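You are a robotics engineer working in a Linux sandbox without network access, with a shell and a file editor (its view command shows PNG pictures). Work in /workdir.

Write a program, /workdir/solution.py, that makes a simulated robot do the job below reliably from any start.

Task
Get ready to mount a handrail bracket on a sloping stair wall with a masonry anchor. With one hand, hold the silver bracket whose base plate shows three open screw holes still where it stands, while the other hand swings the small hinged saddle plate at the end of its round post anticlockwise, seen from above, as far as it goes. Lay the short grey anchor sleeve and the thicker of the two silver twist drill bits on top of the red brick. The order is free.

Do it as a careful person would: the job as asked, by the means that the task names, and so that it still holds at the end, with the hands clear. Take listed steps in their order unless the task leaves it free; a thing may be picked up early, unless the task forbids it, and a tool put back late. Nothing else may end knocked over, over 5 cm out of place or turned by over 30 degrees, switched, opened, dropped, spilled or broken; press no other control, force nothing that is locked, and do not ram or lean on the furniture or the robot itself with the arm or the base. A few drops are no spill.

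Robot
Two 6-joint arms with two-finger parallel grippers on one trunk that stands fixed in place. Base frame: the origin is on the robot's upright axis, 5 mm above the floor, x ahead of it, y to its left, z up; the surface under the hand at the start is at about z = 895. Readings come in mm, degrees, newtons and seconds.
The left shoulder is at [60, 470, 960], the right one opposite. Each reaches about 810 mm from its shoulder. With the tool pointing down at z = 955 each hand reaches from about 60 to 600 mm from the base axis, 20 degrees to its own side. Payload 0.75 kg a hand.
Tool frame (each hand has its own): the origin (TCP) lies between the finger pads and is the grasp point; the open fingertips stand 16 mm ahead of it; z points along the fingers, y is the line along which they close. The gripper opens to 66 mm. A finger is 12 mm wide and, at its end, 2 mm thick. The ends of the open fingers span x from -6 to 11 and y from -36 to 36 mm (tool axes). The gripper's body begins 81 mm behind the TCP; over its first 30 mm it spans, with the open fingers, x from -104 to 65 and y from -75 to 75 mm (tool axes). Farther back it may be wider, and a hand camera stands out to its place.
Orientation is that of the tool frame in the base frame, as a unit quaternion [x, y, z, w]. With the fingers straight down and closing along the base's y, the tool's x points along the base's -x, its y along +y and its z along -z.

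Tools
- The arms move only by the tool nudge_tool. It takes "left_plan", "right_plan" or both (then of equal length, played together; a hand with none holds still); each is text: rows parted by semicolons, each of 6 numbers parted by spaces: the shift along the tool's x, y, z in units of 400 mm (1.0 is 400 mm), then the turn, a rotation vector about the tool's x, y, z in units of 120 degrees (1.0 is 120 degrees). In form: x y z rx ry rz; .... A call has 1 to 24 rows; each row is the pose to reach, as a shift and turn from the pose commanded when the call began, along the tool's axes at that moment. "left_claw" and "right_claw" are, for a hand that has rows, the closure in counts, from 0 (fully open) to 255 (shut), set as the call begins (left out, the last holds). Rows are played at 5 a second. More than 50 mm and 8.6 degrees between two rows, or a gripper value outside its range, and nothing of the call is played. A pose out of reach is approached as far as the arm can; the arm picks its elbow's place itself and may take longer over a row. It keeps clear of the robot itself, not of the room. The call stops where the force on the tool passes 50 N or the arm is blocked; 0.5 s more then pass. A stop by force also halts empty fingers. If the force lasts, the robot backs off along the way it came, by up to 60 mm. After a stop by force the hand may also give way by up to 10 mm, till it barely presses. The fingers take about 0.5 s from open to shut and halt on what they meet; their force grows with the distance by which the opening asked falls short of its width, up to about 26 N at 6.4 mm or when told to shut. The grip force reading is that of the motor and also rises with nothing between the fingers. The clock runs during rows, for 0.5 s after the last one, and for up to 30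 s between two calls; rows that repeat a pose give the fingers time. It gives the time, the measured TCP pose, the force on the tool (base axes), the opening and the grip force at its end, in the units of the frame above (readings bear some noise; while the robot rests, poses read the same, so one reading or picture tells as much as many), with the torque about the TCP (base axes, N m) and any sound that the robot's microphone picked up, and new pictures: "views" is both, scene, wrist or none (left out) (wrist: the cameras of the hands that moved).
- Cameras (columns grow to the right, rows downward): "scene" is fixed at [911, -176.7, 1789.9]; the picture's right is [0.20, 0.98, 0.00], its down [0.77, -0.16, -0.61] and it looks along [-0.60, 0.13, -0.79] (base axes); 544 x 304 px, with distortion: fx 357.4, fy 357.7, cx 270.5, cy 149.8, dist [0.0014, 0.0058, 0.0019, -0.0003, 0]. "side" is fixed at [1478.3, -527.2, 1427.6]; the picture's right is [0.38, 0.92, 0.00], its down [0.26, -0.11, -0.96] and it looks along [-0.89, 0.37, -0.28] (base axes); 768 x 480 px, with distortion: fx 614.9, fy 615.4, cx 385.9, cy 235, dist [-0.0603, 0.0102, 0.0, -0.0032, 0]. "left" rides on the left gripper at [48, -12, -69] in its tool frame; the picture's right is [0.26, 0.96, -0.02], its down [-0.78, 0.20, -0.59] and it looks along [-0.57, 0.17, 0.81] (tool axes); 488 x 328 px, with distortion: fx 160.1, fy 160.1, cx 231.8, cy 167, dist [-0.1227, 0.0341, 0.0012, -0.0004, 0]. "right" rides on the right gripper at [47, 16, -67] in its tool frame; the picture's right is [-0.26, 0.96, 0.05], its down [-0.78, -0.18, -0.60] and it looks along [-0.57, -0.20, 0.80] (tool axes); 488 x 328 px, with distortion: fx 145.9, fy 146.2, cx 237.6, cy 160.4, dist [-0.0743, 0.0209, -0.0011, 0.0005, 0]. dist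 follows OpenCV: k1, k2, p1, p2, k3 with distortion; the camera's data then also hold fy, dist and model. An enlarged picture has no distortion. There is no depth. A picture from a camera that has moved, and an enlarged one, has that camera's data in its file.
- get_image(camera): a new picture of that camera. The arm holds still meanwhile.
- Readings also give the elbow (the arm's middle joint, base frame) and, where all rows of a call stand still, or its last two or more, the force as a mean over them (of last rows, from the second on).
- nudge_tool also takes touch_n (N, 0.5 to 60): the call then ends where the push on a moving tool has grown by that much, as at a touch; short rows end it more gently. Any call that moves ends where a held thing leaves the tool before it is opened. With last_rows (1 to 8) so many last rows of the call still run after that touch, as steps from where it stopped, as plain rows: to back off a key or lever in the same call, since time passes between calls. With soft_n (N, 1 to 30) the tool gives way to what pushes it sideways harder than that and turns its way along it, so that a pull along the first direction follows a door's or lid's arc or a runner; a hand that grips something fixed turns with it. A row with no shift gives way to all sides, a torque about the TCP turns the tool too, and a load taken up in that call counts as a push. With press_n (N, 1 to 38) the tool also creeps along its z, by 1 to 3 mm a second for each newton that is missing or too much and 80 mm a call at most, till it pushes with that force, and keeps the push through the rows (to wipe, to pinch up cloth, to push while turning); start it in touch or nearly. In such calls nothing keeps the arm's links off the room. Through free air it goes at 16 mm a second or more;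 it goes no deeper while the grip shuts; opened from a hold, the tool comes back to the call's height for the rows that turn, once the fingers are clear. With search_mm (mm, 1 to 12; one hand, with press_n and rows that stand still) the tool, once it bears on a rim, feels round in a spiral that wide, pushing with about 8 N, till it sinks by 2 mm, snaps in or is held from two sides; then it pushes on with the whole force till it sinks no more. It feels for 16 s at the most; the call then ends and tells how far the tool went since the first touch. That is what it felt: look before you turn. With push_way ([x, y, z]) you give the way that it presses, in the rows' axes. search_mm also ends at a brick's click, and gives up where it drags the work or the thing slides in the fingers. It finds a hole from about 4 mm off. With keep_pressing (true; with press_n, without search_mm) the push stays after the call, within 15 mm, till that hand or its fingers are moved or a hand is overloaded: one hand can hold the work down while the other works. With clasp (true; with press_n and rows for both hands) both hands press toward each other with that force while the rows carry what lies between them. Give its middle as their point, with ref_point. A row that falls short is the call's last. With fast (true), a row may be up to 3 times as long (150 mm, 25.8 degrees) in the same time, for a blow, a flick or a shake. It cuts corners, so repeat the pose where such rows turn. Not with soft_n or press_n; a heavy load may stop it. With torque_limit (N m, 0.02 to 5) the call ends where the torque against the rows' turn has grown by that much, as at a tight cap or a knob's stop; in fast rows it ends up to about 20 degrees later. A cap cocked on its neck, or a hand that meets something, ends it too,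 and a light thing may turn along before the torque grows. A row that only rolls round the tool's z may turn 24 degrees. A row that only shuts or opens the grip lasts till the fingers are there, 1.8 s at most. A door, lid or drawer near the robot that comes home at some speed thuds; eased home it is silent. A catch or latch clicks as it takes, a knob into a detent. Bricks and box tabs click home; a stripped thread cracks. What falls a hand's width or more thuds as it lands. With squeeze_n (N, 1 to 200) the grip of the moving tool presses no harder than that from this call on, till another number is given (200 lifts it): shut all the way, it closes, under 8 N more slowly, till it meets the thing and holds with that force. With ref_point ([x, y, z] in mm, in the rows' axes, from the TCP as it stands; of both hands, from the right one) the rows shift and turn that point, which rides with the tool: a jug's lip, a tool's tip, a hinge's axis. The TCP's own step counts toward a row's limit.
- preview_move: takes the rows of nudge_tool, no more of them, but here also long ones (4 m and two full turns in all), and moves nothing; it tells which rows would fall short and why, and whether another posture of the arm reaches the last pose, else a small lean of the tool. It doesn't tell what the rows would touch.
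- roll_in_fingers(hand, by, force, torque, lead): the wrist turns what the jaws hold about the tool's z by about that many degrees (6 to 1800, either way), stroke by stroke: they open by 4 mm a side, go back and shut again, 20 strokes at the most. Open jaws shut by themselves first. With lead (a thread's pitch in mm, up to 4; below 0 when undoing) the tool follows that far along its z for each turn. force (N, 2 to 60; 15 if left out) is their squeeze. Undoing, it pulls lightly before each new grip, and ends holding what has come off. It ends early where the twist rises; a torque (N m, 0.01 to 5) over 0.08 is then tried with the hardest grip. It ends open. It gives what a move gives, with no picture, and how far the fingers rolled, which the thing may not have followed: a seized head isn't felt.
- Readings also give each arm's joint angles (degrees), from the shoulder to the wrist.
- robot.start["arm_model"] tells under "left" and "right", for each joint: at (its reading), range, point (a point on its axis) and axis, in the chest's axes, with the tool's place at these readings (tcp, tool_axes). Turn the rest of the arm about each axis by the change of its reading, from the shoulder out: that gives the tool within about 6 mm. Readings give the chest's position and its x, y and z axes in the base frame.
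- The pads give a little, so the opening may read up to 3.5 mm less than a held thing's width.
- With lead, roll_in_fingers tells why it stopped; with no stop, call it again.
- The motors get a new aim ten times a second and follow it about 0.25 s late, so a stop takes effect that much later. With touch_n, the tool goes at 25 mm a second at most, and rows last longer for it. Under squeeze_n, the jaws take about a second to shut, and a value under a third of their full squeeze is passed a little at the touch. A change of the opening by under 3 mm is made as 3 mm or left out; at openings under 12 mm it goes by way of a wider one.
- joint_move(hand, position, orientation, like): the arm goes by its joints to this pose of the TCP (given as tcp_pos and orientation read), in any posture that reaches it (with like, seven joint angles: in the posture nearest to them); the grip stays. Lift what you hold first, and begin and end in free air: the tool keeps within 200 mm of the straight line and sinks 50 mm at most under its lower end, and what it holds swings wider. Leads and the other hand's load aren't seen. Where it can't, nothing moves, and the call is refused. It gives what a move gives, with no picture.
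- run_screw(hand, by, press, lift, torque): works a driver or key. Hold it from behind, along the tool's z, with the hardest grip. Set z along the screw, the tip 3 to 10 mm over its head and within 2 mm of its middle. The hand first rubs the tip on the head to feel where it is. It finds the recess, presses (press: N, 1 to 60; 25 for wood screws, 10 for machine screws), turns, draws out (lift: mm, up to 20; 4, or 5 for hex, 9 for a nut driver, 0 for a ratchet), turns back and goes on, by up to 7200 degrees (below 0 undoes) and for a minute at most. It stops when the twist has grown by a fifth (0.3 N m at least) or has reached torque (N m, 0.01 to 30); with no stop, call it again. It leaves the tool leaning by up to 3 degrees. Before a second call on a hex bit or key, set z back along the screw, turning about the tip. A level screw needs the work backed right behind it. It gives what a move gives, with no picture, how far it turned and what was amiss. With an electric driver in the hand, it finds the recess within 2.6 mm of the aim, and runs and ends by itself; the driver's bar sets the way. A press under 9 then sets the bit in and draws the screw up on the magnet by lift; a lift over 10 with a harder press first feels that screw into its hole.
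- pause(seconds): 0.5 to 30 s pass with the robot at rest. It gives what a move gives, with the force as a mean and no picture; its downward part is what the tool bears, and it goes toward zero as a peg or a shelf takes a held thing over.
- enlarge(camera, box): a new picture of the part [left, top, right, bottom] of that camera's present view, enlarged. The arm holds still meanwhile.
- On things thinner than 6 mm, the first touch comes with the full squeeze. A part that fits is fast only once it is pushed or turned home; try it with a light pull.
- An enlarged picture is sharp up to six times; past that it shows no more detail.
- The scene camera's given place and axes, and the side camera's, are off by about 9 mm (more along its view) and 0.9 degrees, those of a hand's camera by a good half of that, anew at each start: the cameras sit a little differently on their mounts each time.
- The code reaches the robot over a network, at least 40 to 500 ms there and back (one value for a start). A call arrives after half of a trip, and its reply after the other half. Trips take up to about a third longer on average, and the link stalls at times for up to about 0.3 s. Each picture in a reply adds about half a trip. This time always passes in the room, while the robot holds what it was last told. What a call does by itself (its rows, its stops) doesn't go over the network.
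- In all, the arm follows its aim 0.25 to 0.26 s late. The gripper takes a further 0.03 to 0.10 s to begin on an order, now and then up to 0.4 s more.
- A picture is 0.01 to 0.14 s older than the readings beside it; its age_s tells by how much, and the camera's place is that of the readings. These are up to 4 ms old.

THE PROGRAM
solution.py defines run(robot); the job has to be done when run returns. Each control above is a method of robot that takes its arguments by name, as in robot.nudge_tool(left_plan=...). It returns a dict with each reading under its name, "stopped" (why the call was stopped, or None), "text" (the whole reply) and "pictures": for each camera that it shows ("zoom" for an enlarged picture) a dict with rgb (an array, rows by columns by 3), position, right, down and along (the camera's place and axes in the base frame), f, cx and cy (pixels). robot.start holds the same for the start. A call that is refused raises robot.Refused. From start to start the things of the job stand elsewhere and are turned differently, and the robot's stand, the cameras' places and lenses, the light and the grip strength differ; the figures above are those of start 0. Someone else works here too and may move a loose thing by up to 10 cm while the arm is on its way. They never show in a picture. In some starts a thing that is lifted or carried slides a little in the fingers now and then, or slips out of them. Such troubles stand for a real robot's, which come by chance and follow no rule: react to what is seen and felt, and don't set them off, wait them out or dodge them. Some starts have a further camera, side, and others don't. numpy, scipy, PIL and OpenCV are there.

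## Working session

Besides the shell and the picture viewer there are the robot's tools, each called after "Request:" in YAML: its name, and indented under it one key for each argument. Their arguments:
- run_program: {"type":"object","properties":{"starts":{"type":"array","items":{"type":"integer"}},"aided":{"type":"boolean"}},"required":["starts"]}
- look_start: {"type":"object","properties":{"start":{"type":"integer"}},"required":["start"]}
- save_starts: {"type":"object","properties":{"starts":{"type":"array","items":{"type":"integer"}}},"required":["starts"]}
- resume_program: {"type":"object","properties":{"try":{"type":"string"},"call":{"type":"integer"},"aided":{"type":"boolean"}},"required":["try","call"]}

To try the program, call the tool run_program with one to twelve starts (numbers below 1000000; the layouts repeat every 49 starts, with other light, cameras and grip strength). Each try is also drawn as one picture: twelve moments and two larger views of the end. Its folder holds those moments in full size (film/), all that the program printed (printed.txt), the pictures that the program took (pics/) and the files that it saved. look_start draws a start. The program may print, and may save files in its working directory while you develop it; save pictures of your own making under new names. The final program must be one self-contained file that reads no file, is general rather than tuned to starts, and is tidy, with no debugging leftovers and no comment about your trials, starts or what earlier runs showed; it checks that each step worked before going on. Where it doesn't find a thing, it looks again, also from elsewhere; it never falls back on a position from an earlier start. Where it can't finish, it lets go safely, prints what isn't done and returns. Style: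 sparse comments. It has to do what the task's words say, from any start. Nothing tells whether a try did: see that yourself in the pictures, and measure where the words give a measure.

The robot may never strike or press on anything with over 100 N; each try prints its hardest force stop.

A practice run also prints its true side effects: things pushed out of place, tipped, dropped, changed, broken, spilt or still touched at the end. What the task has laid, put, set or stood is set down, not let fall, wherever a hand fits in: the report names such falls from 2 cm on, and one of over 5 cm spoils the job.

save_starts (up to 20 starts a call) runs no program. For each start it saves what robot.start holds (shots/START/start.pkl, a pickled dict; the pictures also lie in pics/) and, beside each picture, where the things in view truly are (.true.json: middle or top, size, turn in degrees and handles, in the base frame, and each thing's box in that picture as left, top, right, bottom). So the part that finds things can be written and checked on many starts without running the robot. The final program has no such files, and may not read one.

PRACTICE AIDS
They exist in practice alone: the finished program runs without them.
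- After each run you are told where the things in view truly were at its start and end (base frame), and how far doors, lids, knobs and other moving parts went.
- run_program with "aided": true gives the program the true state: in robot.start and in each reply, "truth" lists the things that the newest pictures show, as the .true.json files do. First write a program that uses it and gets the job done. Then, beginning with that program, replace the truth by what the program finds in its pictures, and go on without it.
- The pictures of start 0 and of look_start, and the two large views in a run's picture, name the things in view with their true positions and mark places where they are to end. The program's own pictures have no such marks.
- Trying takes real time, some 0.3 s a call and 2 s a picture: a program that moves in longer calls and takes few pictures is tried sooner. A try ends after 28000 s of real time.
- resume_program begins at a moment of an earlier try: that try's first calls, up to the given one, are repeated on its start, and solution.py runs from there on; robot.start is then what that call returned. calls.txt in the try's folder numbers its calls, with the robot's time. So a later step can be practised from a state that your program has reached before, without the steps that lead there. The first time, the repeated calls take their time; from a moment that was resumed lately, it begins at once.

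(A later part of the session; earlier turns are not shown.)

Request:
run_program:
  starts: [104,109,116,121,125,130]
  aided: true

```text
start 104: the program ran to its end; ended at 303 s after 311 calls; force stops 0; side effects: none; picture: runs/035_start104/film.png
truly, at the start (base frame, mm): bare handrail bracket middle [354.0, -124.0, 931.0], turned 170.0 degrees; bracket saddle middle [343.0, -190.0, 960.0], turned to 0.0 degrees (shut -40.0, open 40.0); lead anchor middle [487.0, -32.0, 898.0], turned -121.0 degrees; brick middle [628.0, -57.0, 926.0], turned 100.0 degrees; thick masonry bit middle [514.0, -60.0, 898.0], turned -36.0 degrees; blow-out pump middle [423.0, 424.0, 914.0], turned 178.0 degrees; hole brush middle [535.0, 442.0, 902.0], turned 179.0 degrees; pump plunger middle [431.0, 642.0, 914.0], slid to -0.0 (shut 0.0, open 90.0); machine screw middle [539.0, -244.0, 897.0], turned 60.0 degrees; concrete screw middle [531.0, -347.0, 898.0], turned -75.0 degrees; concrete screw middle [531.0, -356.0, 898.0], turned -71.0 degrees; concrete screw middle [529.0, -365.0, 898.0], turned -67.0 degrees; machine screw middle [548.0, -221.0, 897.0], turned 79.0 degrees; left wall bracket saddle middle [478.0, 780.0, 1246.0], turned to 0.0 degrees (shut -40.0, open 40.0); concrete block middle [694.0, 416.0, 939.0], turned 86.0 degrees; mounted handrail bracket middle [480.0, 809.0, 1179.0], turned -4.0 degrees
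truly, at the end (base frame, mm): bare handrail bracket middle [355.0, -123.0, 931.0], turned 171.0 degrees; bracket saddle middle [349.0, -188.0, 960.0], turned to 40.0 degrees (shut -40.0, open 40.0); lead anchor middle [600.0, 5.0, 964.0], turned -170.0 degrees; brick middle [628.0, -57.0, 926.0], turned 100.0 degrees; thick masonry bit middle [636.0, -85.0, 963.0], turned -11.0 degrees; blow-out pump middle [423.0, 424.0, 914.0], turned 178.0 degrees; drill speed slider middle [425.0, -675.0, 1137.0], slid to 0.0 (shut 0.0, open 12.0); hammer drill middle [432.0, -676.0, 1034.0], turned 82.0 degrees; drill direction switch middle [447.0, -678.0, 1074.0], slid to -0.0 (shut -5.0, open 5.0); concrete screw middle [531.0, -347.0, 898.0], turned -75.0 degrees; concrete screw middle [529.0, -365.0, 898.0], turned -67.0 degrees; concrete screw middle [531.0, -356.0, 898.0], turned -71.0 degrees; drill mode collar middle [489.0, -683.0, 1104.0], turned to 45.0 degrees (shut 0.0, open 90.0); drill trigger middle [465.0, -680.0, 1056.0], slid to -0.0 (shut 0.0, open 8.0); machine screw middle [539.0, -244.0, 897.0], turned 60.0 degrees
truly, parts that move: bracket saddle turns from -40 (shut) to 40 (open) degrees: 0 at the start, -0.1 to 40 on the way, 40 at the end; pump plunger slides from 0 (shut) to 90 (open) mm: -0 at the start, -0 to -0 on the way, -0 at the end; left wall bracket saddle turns from -40 (shut) to 40 (open) degrees: 0 at the start, 0 to 0 on the way, 0 at the end; drill speed slider slides from 0 (shut) to 12 (open) mm: 0 at the start, 0 to 0 on the way, 0 at the end; drill trigger slides from 0 (shut) to 8 (open) mm: -0 at the start, -0 to -0 on the way, -0 at the end; drill mode collar turns from 0 (shut) to 90 (open) degrees: 45 at the start, 45 to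 45 on the way, 45 at the end; drill direction switch slides from -5 (shut) to 5 (open) mm: -0 at the start, -0 to -0 on the way, -0 at the end

start 109: the program ran to its end; ended at 463 s after 350 calls; force stops 0; side effects: none; picture: runs/035_start109/film.png
truly, at the start (base frame, mm): bare handrail bracket middle [379.0, 182.0, 937.0], turned -117.0 degrees; bracket saddle middle [438.0, 152.0, 966.0], turned to 0.0 degrees (shut -40.0, open 40.0); lead anchor middle [527.0, 300.0, 905.0], turned -115.0 degrees; brick middle [674.0, 281.0, 933.0], turned 102.0 degrees; thick masonry bit middle [556.0, 274.0, 904.0], turned -31.0 degrees; drill speed slider middle [521.0, -364.0, 1144.0], slid to 0.0 (shut 0.0, open 12.0); hammer drill middle [526.0, -358.0, 1041.0], turned 140.0 degrees; drill direction switch middle [535.0, -347.0, 1081.0], slid to -0.0 (shut -5.0, open 5.0); drill trigger middle [547.0, -332.0, 1063.0], slid to -0.0 (shut 0.0, open 8.0); drill mode collar middle [562.0, -314.0, 1110.0], turned to 45.0 degrees (shut 0.0, open 90.0); safety goggles middle [493.0, -548.0, 938.0], turned 106.0 degrees; drill chuck middle [583.0, -289.0, 1110.0], turned to 0.0 degrees (shut 0.0, open 150.0); battery pack middle [540.0, -341.0, 925.0], turned 140.0 degrees; pointed pan-head screw middle [521.0, 345.0, 905.0], turned 26.0 degrees; pack release button middle [578.0, -296.0, 920.0], turned to -0.0 degrees (shut 0.0, open 12.0)
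truly, at the end (base frame, mm): bare handrail bracket middle [376.0, 182.0, 937.0], turned -118.0 degrees; bracket saddle middle [436.0, 155.0, 966.0], turned to 40.0 degrees (shut -40.0, open 40.0); lead anchor middle [688.0, 235.0, 970.0], turned 151.0 degrees; brick middle [674.0, 281.0, 933.0], turned 102.0 degrees; thick masonry bit middle [669.0, 328.0, 969.0], turned -9.0 degrees; drill speed slider middle [521.0, -364.0, 1144.0], slid to 0.0 (shut 0.0, open 12.0); hammer drill middle [526.0, -358.0, 1041.0], turned 140.0 degrees; drill direction switch middle [535.0, -347.0, 1081.0], slid to -0.0 (shut -5.0, open 5.0); drill mode collar middle [562.0, -314.0, 1110.0], turned to 45.0 degrees (shut 0.0, open 90.0); drill trigger middle [547.0, -332.0, 1063.0], slid to -0.0 (shut 0.0, open 8.0); drill chuck middle [583.0, -289.0, 1110.0], turned to 0.0 degrees (shut 0.0, open 150.0); battery pack middle [540.0, -341.0, 925.0], turned 140.0 degrees; pointed pan-head screw middle [522.0, 347.0, 905.0], turned 28.0 degrees; safety goggles middle [493.0, -548.0, 938.0], turned 106.0 degrees; pack release button middle [578.0, -296.0, 920.0], turned to -0.0 degrees (shut 0.0, open 12.0)
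truly, parts that move: bracket saddle turns from -40 (shut) to 40 (open) degrees: 0 at the start, 0 to 40 on the way, 40 at the end; drill speed slider slides from 0 (shut) to 12 (open) mm: 0 at the start, 0 to 0 on the way, 0 at the end; drill direction switch slides from -5 (shut) to 5 (open) mm: -0 at the start, -0 to -0 on the way, -0 at the end; drill trigger slides from 0 (shut) to 8 (open) mm: -0 at the start, -0 to -0 on the way, -0 at the end; drill mode collar turns from 0 (shut) to 90 (open) degrees: 45 at the start, 45 to 45 on the way, 45 at the end; drill chuck turns from 0 (shut) to 150 (open) degrees: 0 at the start, 0 to 0 on the way, 0 at the end; pack release button turns from 0 (shut) to 12 (open) degrees: -0 at the start, -0 to -0 on the way, -0 at the end

start 116: the program ran to its end; ended at 401 s after 301 calls; force stops 0; side effects: none; picture: runs/035_start116/film.png
truly, at the start (base frame, mm): bare handrail bracket middle [375.0, -18.0, 927.0], turned 137.0 degrees; bracket saddle middle [330.0, -67.0, 956.0], turned to -0.0 degrees (shut -40.0, open 40.0); lead anchor middle [479.0, 61.0, 895.0], turned -113.0 degrees; brick middle [636.0, 46.0, 923.0], turned 97.0 degrees; thick masonry bit middle [509.0, 36.0, 894.0], turned -29.0 degrees; pointed pan-head screw middle [471.0, 107.0, 895.0], turned 28.0 degrees; machine screw middle [556.0, -143.0, 894.0], turned 67.0 degrees; machine screw middle [563.0, -119.0, 894.0], turned 86.0 degrees; concrete screw middle [561.0, -246.0, 895.0], turned -68.0 degrees; concrete screw middle [562.0, -254.0, 895.0], turned -64.0 degrees; concrete screw middle [561.0, -264.0, 895.0], turned -60.0 degrees; thin masonry bit middle [570.0, -366.0, 893.0], turned -60.0 degrees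; drill chuck middle [530.0, -502.0, 1100.0], turned to 0.0 degrees (shut 0.0, open 150.0); drill mode collar middle [518.0, -532.0, 1100.0], turned to 45.0 degrees (shut 0.0, open 90.0); bracket cover plate middle [671.0, -233.0, 894.0], turned 9.0 degrees; drill trigger middle [508.0, -554.0, 1053.0], slid to -0.0 (shut 0.0, open 8.0)
truly, at the end (base frame, mm): bare handrail bracket middle [377.0, -17.0, 927.0], turned 137.0 degrees; bracket saddle middle [335.0, -67.0, 956.0], turned to 40.0 degrees (shut -40.0, open 40.0); lead anchor middle [649.0, -19.0, 960.0], turned 155.0 degrees; brick middle [635.0, 46.0, 923.0], turned 96.0 degrees; thick masonry bit middle [630.0, 91.0, 959.0], turned -14.0 degrees; drill chuck middle [530.0, -502.0, 1100.0], turned to 0.0 degrees (shut 0.0, open 150.0); drill mode collar middle [518.0, -532.0, 1100.0], turned to 45.0 degrees (shut 0.0, open 90.0); drill speed slider middle [492.0, -592.0, 1133.0], slid to 0.0 (shut 0.0, open 12.0); blow-out pump middle [359.0, 506.0, 911.0], turned -175.0 degrees; drill direction switch middle [501.0, -571.0, 1071.0], slid to -0.0 (shut -5.0, open 5.0); drill trigger middle [508.0, -554.0, 1053.0], slid to -0.0 (shut 0.0, open 8.0); hammer drill middle [495.0, -585.0, 1031.0], turned 157.0 degrees; pointed pan-head screw middle [472.0, 108.0, 895.0], turned 29.0 degrees
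truly, parts that move: bracket saddle turns from -40 (shut) to 40 (open) degrees: -0 at the start, -0 to 40 on the way, 40 at the end; drill chuck turns from 0 (shut) to 150 (open) degrees: 0 at the start, 0 to 0 on the way, 0 at the end; drill mode collar turns from 0 (shut) to 90 (open) degrees: 45 at the start, 45 to 45 on the way, 45 at the end; drill trigger slides from 0 (shut) to 8 (open) mm: -0 at the start, -0 to -0 on the way, -0 at the end; drill speed slider slides from 0 (shut) to 12 (open) mm: 0 at the start, 0 to 0 on the way, 0 at the end; drill direction switch slides from -5 (shut) to 5 (open) mm: -0 at the start, -0 to -0 on the way, -0 at the end; pack release button turns from 0 (shut) to 12 (open) degrees: -0 at the start, -0 to -0 on the way, -0 at the end

start 121: the program ran to its end; ended at 412 s after 307 calls; force stops 0; side effects: none; picture: runs/035_start121/film.png
truly, at the start (base frame, mm): bare handrail bracket middle [339.0, 125.0, 932.0], turned 112.0 degrees; bracket saddle middle [277.0, 100.0, 961.0], turned to -0.0 degrees (shut -40.0, open 40.0); lead anchor middle [454.0, 258.0, 900.0], turned -111.0 degrees; brick middle [591.0, 256.0, 928.0], turned -79.0 degrees; thick masonry bit middle [485.0, 235.0, 899.0], turned -27.0 degrees; drill speed slider middle [499.0, -384.0, 1139.0], slid to 0.0 (shut 0.0, open 12.0); hammer drill middle [502.0, -377.0, 1036.0], turned 156.0 degrees; drill direction switch middle [508.0, -363.0, 1076.0], slid to -0.0 (shut -5.0, open 5.0); drill trigger middle [516.0, -346.0, 1058.0], slid to -0.0 (shut 0.0, open 8.0); drill mode collar middle [525.0, -324.0, 1105.0], turned to 45.0 degrees (shut 0.0, open 90.0); drill chuck middle [539.0, -294.0, 1105.0], turned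 to 0.0 degrees (shut 0.0, open 150.0); safety goggles middle [490.0, -590.0, 928.0], turned 111.0 degrees; battery pack middle [511.0, -356.0, 920.0], turned 156.0 degrees; pointed pan-head screw middle [444.0, 303.0, 900.0], turned 31.0 degrees; pack release button middle [535.0, -303.0, 915.0], turned to -0.0 degrees (shut 0.0, open 12.0)
truly, at the end (base frame, mm): bare handrail bracket middle [337.0, 128.0, 932.0], turned 113.0 degrees; bracket saddle middle [278.0, 100.0, 961.0], turned to 40.0 degrees (shut -40.0, open 40.0); lead anchor middle [596.0, 209.0, 965.0], turned -107.0 degrees; brick middle [591.0, 256.0, 928.0], turned -79.0 degrees; thick masonry bit middle [582.0, 291.0, 964.0], turned -147.0 degrees; drill speed slider middle [499.0, -384.0, 1139.0], slid to 0.0 (shut 0.0, open 12.0); hammer drill middle [502.0, -377.0, 1036.0], turned 156.0 degrees; drill direction switch middle [508.0, -363.0, 1076.0], slid to -0.0 (shut -5.0, open 5.0); drill mode collar middle [525.0, -324.0, 1105.0], turned to 45.0 degrees (shut 0.0, open 90.0); drill trigger middle [516.0, -346.0, 1058.0], slid to -0.0 (shut 0.0, open 8.0); drill chuck middle [539.0, -294.0, 1105.0], turned to 0.0 degrees (shut 0.0, open 150.0); pointed pan-head screw middle [444.0, 303.0, 900.0], turned 31.0 degrees; battery pack middle [511.0, -356.0, 920.0], turned 156.0 degrees; pack release button middle [535.0, -303.0, 915.0], turned to -0.0 degrees (shut 0.0, open 12.0)
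truly, parts that move: bracket saddle turns from -40 (shut) to 40 (open) degrees: -0 at the start, -0 to 40 on the way, 40 at the end; drill speed slider slides from 0 (shut) to 12 (open) mm: 0 at the start, 0 to 0 on the way, 0 at the end; drill direction switch slides from -5 (shut) to 5 (open) mm: -0 at the start, -0 to -0 on the way, -0 at the end; drill trigger slides from 0 (shut) to 8 (open) mm: -0 at the start, -0 to -0 on the way, -0 at the end; drill mode collar turns from 0 (shut) to 90 (open) degrees: 45 at the start, 45 to 45 on the way, 45 at the end; drill chuck turns from 0 (shut) to 150 (open) degrees: 0 at the start, 0 to 0 on the way, 0 at the end; pack release button turns from 0 (shut) to 12 (open) degrees: -0 at the start, -0 to -0 on the way, -0 at the end

start 125: the program ran to its end; ended at 313 s after 278 calls; force stops 0; side effects: none; picture: runs/035_start125/film.png
truly, at the start (base frame, mm): bare handrail bracket middle [387.0, -21.0, 927.0], turned 146.0 degrees; bracket saddle middle [350.0, -76.0, 956.0], turned to -0.0 degrees (shut -40.0, open 40.0); lead anchor middle [473.0, 68.0, 895.0], turned -113.0 degrees; brick middle [624.0, 61.0, 923.0], turned 103.0 degrees; thick masonry bit middle [503.0, 44.0, 894.0], turned -28.0 degrees; pointed pan-head screw middle [465.0, 114.0, 895.0], turned 29.0 degrees; machine screw middle [554.0, -134.0, 894.0], turned 68.0 degrees; machine screw middle [560.0, -110.0, 894.0], turned 87.0 degrees; concrete screw middle [560.0, -237.0, 895.0], turned -67.0 degrees; concrete screw middle [562.0, -246.0, 895.0], turned -63.0 degrees; concrete screw middle [561.0, -255.0, 895.0], turned -59.0 degrees
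truly, at the end (base frame, mm): bare handrail bracket middle [387.0, -22.0, 927.0], turned 146.0 degrees; bracket saddle middle [354.0, -78.0, 956.0], turned to 40.0 degrees (shut -40.0, open 40.0); lead anchor middle [659.0, 34.0, 960.0], turned 1.0 degrees; brick middle [623.0, 61.0, 923.0], turned 102.0 degrees; thick masonry bit middle [624.0, 106.0, 959.0], turned 132.0 degrees; drill speed slider middle [506.0, -561.0, 1134.0], slid to 0.0 (shut 0.0, open 12.0); blow-out pump middle [346.0, 511.0, 911.0], turned -174.0 degrees; hammer drill middle [512.0, -566.0, 1031.0], turned 56.0 degrees; drill trigger middle [540.0, -584.0, 1053.0], slid to -0.0 (shut 0.0, open 8.0); drill mode collar middle [560.0, -598.0, 1100.0], turned to 45.0 degrees (shut 0.0, open 90.0); pointed pan-head screw middle [466.0, 116.0, 895.0], turned 31.0 degrees
truly, parts that move: bracket saddle turns from -40 (shut) to 40 (open) degrees: -0 at the start, -0 to 40 on the way, 40 at the end; drill speed slider slides from 0 (shut) to 12 (open) mm: 0 at the start, 0 to 0 on the way, 0 at the end; drill direction switch slides from -5 (shut) to 5 (open) mm: -0 at the start, -0 to -0 on the way, -0 at the end; drill trigger slides from 0 (shut) to 8 (open) mm: -0 at the start, -0 to -0 on the way, -0 at the end; drill mode collar turns from 0 (shut) to 90 (open) degrees: 45 at the start, 45 to 45 on the way, 45 at the end

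start 130: the program ran to its end; ended at 408 s after 290 calls; force stops 0; side effects: none; picture: runs/035_start130/film.png
truly, at the start (base frame, mm): bare handrail bracket middle [362.0, -103.0, 941.0], turned 132.0 degrees; bracket saddle middle [312.0, -148.0, 970.0], turned to 0.0 degrees (shut -40.0, open 40.0); lead anchor middle [461.0, -68.0, 909.0], turned -122.0 degrees; brick middle [603.0, -124.0, 937.0], turned 79.0 degrees; thick masonry bit middle [487.0, -97.0, 908.0], turned -38.0 degrees; blow-out pump middle [407.0, 389.0, 925.0], turned 177.0 degrees; pump plunger middle [419.0, 607.0, 925.0], slid to -0.0 (shut 0.0, open 90.0); hole brush middle [519.0, 404.0, 913.0], turned 178.0 degrees; machine screw middle [508.0, -281.0, 908.0], turned 59.0 degrees; machine screw middle [518.0, -258.0, 908.0], turned 77.0 degrees; concrete screw middle [498.0, -383.0, 909.0], turned -76.0 degrees; concrete screw middle [498.0, -392.0, 909.0], turned -72.0 degrees; left wall bracket saddle middle [469.0, 744.0, 1256.0], turned to 0.0 degrees (shut -40.0, open 40.0); concrete screw middle [496.0, -402.0, 909.0], turned -68.0 degrees; mounted handrail bracket middle [471.0, 773.0, 1190.0], turned -5.0 degrees; concrete block middle [677.0, 375.0, 949.0], turned 85.0 degrees
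truly, at the end (base frame, mm): bare handrail bracket middle [363.0, -102.0, 941.0], turned 135.0 degrees; bracket saddle middle [319.0, -151.0, 970.0], turned to 40.0 degrees (shut -40.0, open 40.0); lead anchor middle [573.0, -178.0, 974.0], turned -169.0 degrees; brick middle [600.0, -125.0, 937.0], turned 78.0 degrees; thick masonry bit middle [596.0, -143.0, 973.0], turned 11.0 degrees; blow-out pump middle [407.0, 389.0, 925.0], turned 177.0 degrees; concrete screw middle [498.0, -383.0, 909.0], turned -76.0 degrees; concrete screw middle [498.0, -392.0, 909.0], turned -72.0 degrees; concrete screw middle [496.0, -402.0, 909.0], turned -68.0 degrees; machine screw middle [508.0, -281.0, 908.0], turned 59.0 degrees; machine screw middle [518.0, -258.0, 908.0], turned 77.0 degrees; hammer drill middle [402.0, -695.0, 1045.0], turned 70.0 degrees; drill direction switch middle [416.0, -700.0, 1085.0], slid to -0.0 (shut -5.0, open 5.0); thin masonry bit middle [490.0, -504.0, 907.0], turned -68.0 degrees; hole brush middle [519.0, 404.0, 913.0], turned 178.0 degrees; pump plunger middle [419.0, 607.0, 925.0], slid to -0.0 (shut 0.0, open 90.0)
truly, parts that move: bracket saddle turns from -40 (shut) to 40 (open) degrees: 0 at the start, 0 to 40 on the way, 40 at the end; pump plunger slides from 0 (shut) to 90 (open) mm: -0 at the start, -0 to -0 on the way, -0 at the end; left wall bracket saddle turns from -40 (shut) to 40 (open) degrees: 0 at the start, 0 to 0 on the way, 0 at the end; drill direction switch slides from -5 (shut) to 5 (open) mm: -0 at the start, -0 to -0 on the way, -0 at the end
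```

```bash
cd /workdir && cat build.sh && wc -l p*.py && cat p5_job.py
```

```text
#!/bin/sh
cd /workdir
cat p1_geo.py p2_see.py p3_arm.py p4_plan.py p5_job.py > core.py
cat core.py "$@" > solution.py
python3 -c "import solution"
  166 p1_geo.py
  569 p2_see.py
  324 p3_arm.py
  157 p4_plan.py
  356 p5_job.py
    9 pk.py
 1581 total
# The job

class Job:
    bench = [(x, y) for y in (0, 240, -240, 480, -480) for x in (400, 560)]
    attempts = 6

    def __init__(self, robot):
        self.cell = Cell(robot)
        self.troubles = (Trouble, robot.Refused)
        self.table = 895.0
        self.known = {}
        self.swung = False
        self.left_at, self.laid = {}, {}
        self.goes, self.failures, self.decoys = Counter(), [], ()

    # Looking

    def obstacles(self, but):
        return [(seen.pose, shape.solids) for shape, seen in self.known.items() if shape.bulky and shape is not but]

    def scan(self, camera, shape, centre, reach, height):
        """The thing within reach of a place, however it is turned, or None."""
        blockers = [(pose, solids, 3) for pose, solids in self.obstacles(shape) if camera is self.cell and shape.bulky]
        view = camera.view(around(centre + shape.middle, reach + shape.radius, shape.middle[2]), shape.detail, blockers)
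        guess = Sighting(Pose(centre), on_red=centre[2] > self.table + BRICK.height / 2, decoys=self.decoys)
        seen = view and shape.find(view, guess, reach, 180, height)
        return replace(seen, pose=seen.pose.level()) if seen and shape.confirms(view, seen) else None

    def spots(self, near):
        return sorted((np.array([x, y, self.table]) for x, y in self.bench), key=lambda spot: size((spot - near)[:2]))

    def hover(self, arm, centre):
        """Aim a hand's camera at a part of the bench from high above it, if the arm reaches."""
        self.park(self.cell.other(arm))
        for lean in range(0, -50, -6):
            axes = attitude(heading(arm.linkage.shoulder - centre), lean)
            gaze = axes @ about_y(-16) @ Z
            pose = Pose.putting(LENS, centre + gaze * (self.table + 350 - centre[2]) / gaze[2], axes)
            if arm.linkage.strain(pose) < 1:
                self.travel(arm, pose)
                return True
        return False

    def calibrate(self):
        """Fingertips do not show against dark things, so move on until they do."""
        for arm in [arm for arm in self.cell.arms if not arm.calibrate()]:
            for spot in self.spots(arm.linkage.shoulder / 2):
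                with suppress(*self.troubles):
                    if self.hover(arm, spot) and arm.calibrate():
                        break

    def look_out(self, shape, centre):
        arm = min(self.cell.arms, key=lambda one: size(one.linkage.shoulder - centre))
        return self.scan(arm, shape, centre, 160, 8) if self.hover(arm, centre) else None

    def survey(self, shape, overview=True):
        """Find a thing on the bench with the scene camera, else from one lookout after another."""
        if shape.bulky:
            likely, spots = [], self.spots(400 * X)
            areas = [(np.array([500, y, self.table]), 270, 1) for y in (50, -450, 550)]
        else:
            likely = [self.known[BRICK].pose.place - 140 * X] + ([self.left_at[shape]] if shape in self.left_at else [])
            likely = [np.r_[place[:2], self.table] for place in likely]
            spots = likely + self.spots(likely[-1])
            areas = [(place, 130, 8) for place in likely]
        overviews = (self.scan(self.cell, shape, *area) for area in areas if overview)
        for seen in chain(overviews, (self.look_out(shape, spot) for spot in spots)):
            if seen and (seen.score > 0.8 or shape.bulky or any(size(seen.pose.place - place) < 200 for place in likely)):
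                self.known[shape] = seen
                return seen
        raise Hopeless(f'the {shape.name} is nowhere in sight')

    def sight(self, arm, shape, guess, reach):
        """The thing as this hand's camera sees it, within reach of the guess."""
        view = arm.view(around(guess.pose(shape.middle), shape.radius + reach + 15, shape.middle[2] + 8), shape.detail)
        seen = view and shape.find(view, guess, reach, 4 + reach / 3, min(3 + reach / 5, 10))
        if not seen or seen.score < shape.least_score:
            self.decoys += (guess.pose.place,)
            raise Trouble(f'the {arm.side} hand does not see the {shape.name} where it was')
        return seen

    def align_scene(self, bracket):
        """Make the scene camera and the table's height agree with what a hand has seen from close by."""
        seen = self.scan(self.cell, BRACKET, bracket.place, 70, 1)
        if seen:
            self.cell.scene_error = self.cell.scene_error + bracket.place - seen.pose.place
        self.table = bracket.place[2]
        self.known[BRACKET] = Sighting(bracket, seen.angle if seen else BRACKET.stop)

    # Moving

    def hindrance(self, shape):
        """The cost of a hand's pose at this thing: for being near others, and for having failed before."""
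        def cost(pose, opening):
            gaps = [clearance(pose, hand_solids(opening), *obstacle) for obstacle in self.obstacles(shape)]
            repeats = sum(size(turn_of(pose.axes @ axes.T)) < 14 for thing, axes in self.failures if thing is shape)
            return 0.7 * repeats + 8 * sum(crowding(gap, -8, 24) for gap in gaps)
        return cost

    def travel(self, arm, goal, height=210):
        """Go over the clutter to a pose above the work."""
        for level in (height, 170, 130, 0):
            aloft = [pose.moved(max(self.table + min(level, height) - pose(TIP)[2], 0) * Z) for pose in (arm.pose, goal)]
            way = [arm.linkage.eased(pose) for pose in aloft + [goal]]
            if all(arm.path(a, b, 25) is not None for a, b in zip([arm.pose] + way, way)):
                for pose in way:
                    if not arm.near(pose, TIP, 10):
                        arm.go(pose, aloft=True)
                return
        raise Trouble(f'the {arm.side} arm finds no way to its goal')

    def park(self, arm):
        """Wait aloft, where the hand hides little of the bench from the scene camera."""
        def hidden(pose):
            spots, eye = pose.local(np.array(self.spots(480 * X)[:6])), pose.local(self.cell.scene.eye)
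            return sum(solid.hides(spots, eye, 30).sum() for solid in HAND_BODY)

        above = np.r_[arm.linkage.shoulder[:2], self.table + 300]
        ways = np.array([[190, -0.3 * above[1], 0], [235, 0, 0]])
        goal = min((Pose.putting(TIP, above + way, attitude(heading(-way), 0)) for way in ways), key=hidden)
        if size(arm.pose(TIP) - goal(TIP)) > 40:
            try:
                self.travel(arm, goal)
            except self.troubles:
                arm.swing_to(goal)

    def withdraw(self, arm):
        """Let go, back off from the work and park."""
        with suppress(*self.troubles):
            arm.release()
            if arm.pose(TIP)[2] < self.table + 100:
                arm.lift(8)
                arm.go(backed(arm.pose, 32, 3), 10)
        with suppress(*self.troubles):
            self.park(arm)
            if arm.opening < FULL_OPENING - 1:
                arm.grip(FULL_OPENING)

    def clear_away(self):
        for arm in self.cell.arms:
            self.withdraw(arm)

    def close_in(self, arm, shape, seen, hand, stages):
        """Approach a pose on a thing, looking again at each stage."""
        for back, rise, reach in stages:
            arm.settle(backed(seen.pose @ hand, back, rise), tolerance=1 + (back + rise) / 12)
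            seen = self.sight(arm, shape, seen, reach)
        return seen

    # The saddle

    def swing_saddle(self, overview):
        self.survey(BRICK)
        bracket = self.survey(BRACKET, overview)
        holder, hold, turner, twist = plan_swing(self.cell.arms, bracket, self.hindrance(BRACKET))
        self.park(turner)
        self.travel(holder, backed(bracket.pose @ hold, 50, 45))
        seen = self.sight(holder, BRACKET, bracket, 65)
        seen = self.close_in(holder, BRACKET, seen, hold, [(34, 16, 15), (12, 2, 8), (0, 0, 6)])
        holder.settle(seen.pose @ hold, PADS, 0.8)
        holder.clasp(POST_LOAD)
        holder.bear_down()
        home, seen = holder.pose, replace(seen, pose=seen.pose.level())
        try:
            self.turn_saddle(holder, turner, twist, seen)
        finally:
            self.withdraw(turner)
            holder.settle(home, PADS, 2.5)
            angle = self.put_back(holder, hold, seen).angle
        self.withdraw(holder)
        self.align_scene(seen.pose)
        if angle < BRACKET.stop - 6:
            raise Trouble('the saddle has not stayed at its stop')
        self.swung = True

    def put_back(self, holder, hold, before):
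        """Let go of the bracket and look at it; move it back if it has shifted in the hand."""
        ends = np.array([X, -X]) * 50
        for _ in range(2):
            holder.release()
            seen = self.sight(holder, BRACKET, replace(before, angle=BRACKET.stop), 40)
            if max(map(size, seen.pose.level()(ends) - before.pose(ends))) < 5:
                break
            with suppress(*self.troubles):
                holder.settle(seen.pose.level() @ hold, PADS, 1)
                holder.clasp(POST_LOAD)
                holder.settle(before.pose @ hold, PADS, 1)
        return seen

    def turn_saddle(self, holder, turner, twist, seen):
        """Turn past the stop by the give of pads and wrists, and again by more if the saddle is seen short of it."""
        held = Bracket(seen.pose.inverse() @ holder.pose)
        self.travel(turner, backed(seen.pose @ twist.at(seen.angle), 45, 25))
        seen = self.sight(turner, held, seen, 35)
        turner.grip(RIM_OPENING + 16, 1)
        seen = self.close_in(turner, held, seen, twist.at(seen.angle), [(24, 12, 15)])
        overturns, deeper = [OVERTURN + more for more in (0, 5, 8, 11)], 0.0
        while seen.angle < BRACKET.stop - 2.5:
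            if not overturns:
                raise Trouble('the saddle is short of its stop')
            holder.check_hold()
            turner.grip(RIM_OPENING, 1)
            hand, swing = twist.at(seen.angle, deeper), BRACKET.stop - max(seen.angle, twist.first)
            seen = self.close_in(turner, held, seen, hand, [(13, 6, 10), (5, 2, 6)])
            turner.settle(seen.pose @ hand, TIP, 0.8)
            with suppress(Trouble):
                self.stroke(holder, turner, seen.pose @ BRACKET.saddle(0), swing, overturns.pop(0))
            # Empty jaws have missed or lost the rim; wide ones have caught the hinge below it.
            if turner.opening <= RIM_LOAD.thinnest:
                deeper, turner.load = deeper + 2.5, None
            elif turner.opening >= RIM_LOAD.thickest:
                deeper -= 2
            turner.release()
            turner.go(backed(turner.pose, 16, 9), 10)
            turner.grip(RIM_OPENING + 16, 1)
            seen = self.sight(turner, held, replace(seen, angle=BRACKET.stop), 15)

    @staticmethod
    def stroke(holder, turner, hinge, swing, overturn):
        """Pinch the rim and turn it about the hinge, giving way where the holder is pushed aside."""
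        home = holder.pose(PADS)
        turner.clasp(RIM_LOAD)
        hand, goal, turned, lag = hinge.inverse() @ turner.pose, turner.pose, 0.0, 0.0
        # A bracket that is held aslant from its right would pivot between the pads, unless braced.
        slant = unit(holder.pose.axes[:, 2] @ hinge.axes * [0, 1, 1])
        brace = hinge.axes @ slant * -7 * ramp(slant[1], 0.3, 0.7)
        while turned < swing + overturn + lag:
            if turned < swing:
                # A stiff hinge wedges the jaws apart as it lags behind them.
                lag = 10 * ramp(turner.opening, 2.0, 4.0)
            give = 0.7 * (home - holder.pose(PADS)) + (0.75 * (turner.pose(TIP) - goal(TIP)) if turned else brace)
            turned = min(turned + 9.5, swing + overturn + lag)
            goal = hinge @ Pose(axes=about_z(turned)) @ hand
            turner.go(goal.moved(give))
            turner.check_hold()

    # The rods

    def check_laid(self, rod):
        top = self.survey(BRICK).pose(BRICK.height * Z)
        seen = self.scan(self.cell, rod, top, 100, 8)
        if not seen and size(self.left_at[rod] - top) < BRICK.radius:
            seen = self.look_out(rod, top)
        if seen:
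            self.laid[rod] = seen.pose

    def lay(self, rod, overview):
        brick = self.survey(BRICK)
        place = self.survey(rod, overview)
        taken = [(brick.pose.inverse() @ pose, other.solids) for other, pose in self.laid.items()]
        arm, lean, hand = plan_pick(self.cell.arms, rod, place.pose, brick.pose, self.hindrance(rod), taken)
        self.park(self.cell.other(arm))
        self.pick(arm, rod, place, hand)
        source = arm.pose
        try:
            arm.lift(20)
            self.carry(arm, rod, lean, hand, brick, taken)
        finally:
            if arm.holds:
                self.travel(arm, source.moved(40 * Z), BRICK.height + 35)
                arm.set_down(source)
            self.left_at[rod] = arm.pose(TIP)

    def pick(self, arm, rod, place, hand):
        """A wrong guess of the bench's height shifts the rod along the line of sight, so feel for it and look again."""
        self.travel(arm, backed(place.pose @ hand, 60, 40))
        seen = self.sight(arm, rod, place, 50)
        hand = hand.moved(seen.roomiest * X)
        arm.grip(42, 1)
        seen = self.close_in(arm, rod, seen, hand, [(20, 38, 15), (0, 36, 8)])
        for _ in range(3):
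            rise = self.straddle(arm, rod, seen.pose @ hand)
            if abs(rise) < 3.5:
                break
            seen = replace(seen, pose=seen.pose.moved(rise * Z))
            arm.lift(22)
            arm.grip(42, 1)
            seen = self.sight(arm, rod, seen, 15)
            arm.settle(backed(seen.pose @ hand, 0, 25), tolerance=4)
        else:
            raise Trouble('the fingertips do not come down on the bench')
        # Tilted jaws leave the bench as they shut.
        arm.grip(rod.width + 4.5, 1)
        arm.touch_down(arm.pose)
        arm.clasp(Load(rod.width - 4, rod.width + 3, rod.width + 6))

    @staticmethod
    def straddle(arm, rod, goal):
        """Set the fingertips down on both sides of a rod; gives how much higher the bench is than thought."""
        arm.grip(rod.width + 10, 1)
        arm.touch_down(goal)
        return (arm.pose(TIP) - goal(TIP))[2] - arm.opening / 2 * abs(goal.axes[2, 1])

    def carry(self, arm, rod, lean, grip, brick, taken):
        """The brick may have been moved meanwhile; the hand hides much of it, so either camera may vouch for it."""
        for _ in range(3):
            _, hand = plan_laying(arm, rod, lean, brick.pose, taken)
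            if hand is None:
                break
            self.travel(arm, backed(brick.pose @ hand, 0, 38), BRICK.height + 38)
            arm.check_hold()
            middle = brick.pose(BRICK.middle)
            view = self.cell.view(around(middle, BRICK.radius + 115, 40), BRICK.detail)
            afar = BRICK.find(view, brick, 115, 45, 1) if view else Sighting(brick.pose)
            moved = size(afar.pose.level()(hand.place) - brick.pose(hand.place)) > 15
            if moved and afar.score > BRICK.least_score:
                brick = replace(afar, pose=afar.pose.level())
                continue
            rods = [(arm.pose @ grip.inverse(), rod.solids, 7)] + [(brick.pose @ pose, solids, 12) for pose, solids in taken]
            near = BRICK.adjusted(arm.view(around(middle, BRICK.radius, 40), BRICK.detail, rods), brick)
            if near.score > 0.7 * BRICK.least_score:
                return arm.set_down(near.pose @ hand)
            if not moved and afar.score > BRICK.least_score / 3:
                return arm.set_down(brick.pose @ hand)
        raise Trouble(f'the {arm.side} hand does not get to the brick')

    # The whole

    def attempt(self, shape):
        self.goes[shape] += 1
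        overview = self.goes[shape] % 3 > 0
        try:
            if shape is BRACKET:
                self.swing_saddle(overview)
            else:
                self.lay(shape, overview)
        except self.troubles as trouble:
            print(f'{shape.name}: {trouble}')
            self.failures += [(shape, arm.pose.axes) for arm in self.cell.arms]
            self.goes[shape] += 2 * isinstance(trouble, Hopeless)
        self.clear_away()

    def undone(self):
        self.laid = {}
        for rod in self.left_at:
            with suppress(*self.troubles):
                self.check_laid(rod)
            self.clear_away()
        return [BRACKET] * (not self.swung) + [rod for rod in (BIT, SLEEVE) if rod not in self.laid]

    def work(self):
        """Do what can be done; gives the things that are left."""
        self.calibrate()
        self.clear_away()
        while True:
            undone = self.undone()
            hopeful = [shape for shape in undone if self.goes[shape] < self.attempts]
            if not hopeful:
                return undone
            self.attempt(hopeful[0])


def run(robot):
    for shape in Job(robot).work():
        print('Not done:', 'the saddle is not at its stop' if shape is BRACKET else f'the {shape.name} is not on the brick')
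```

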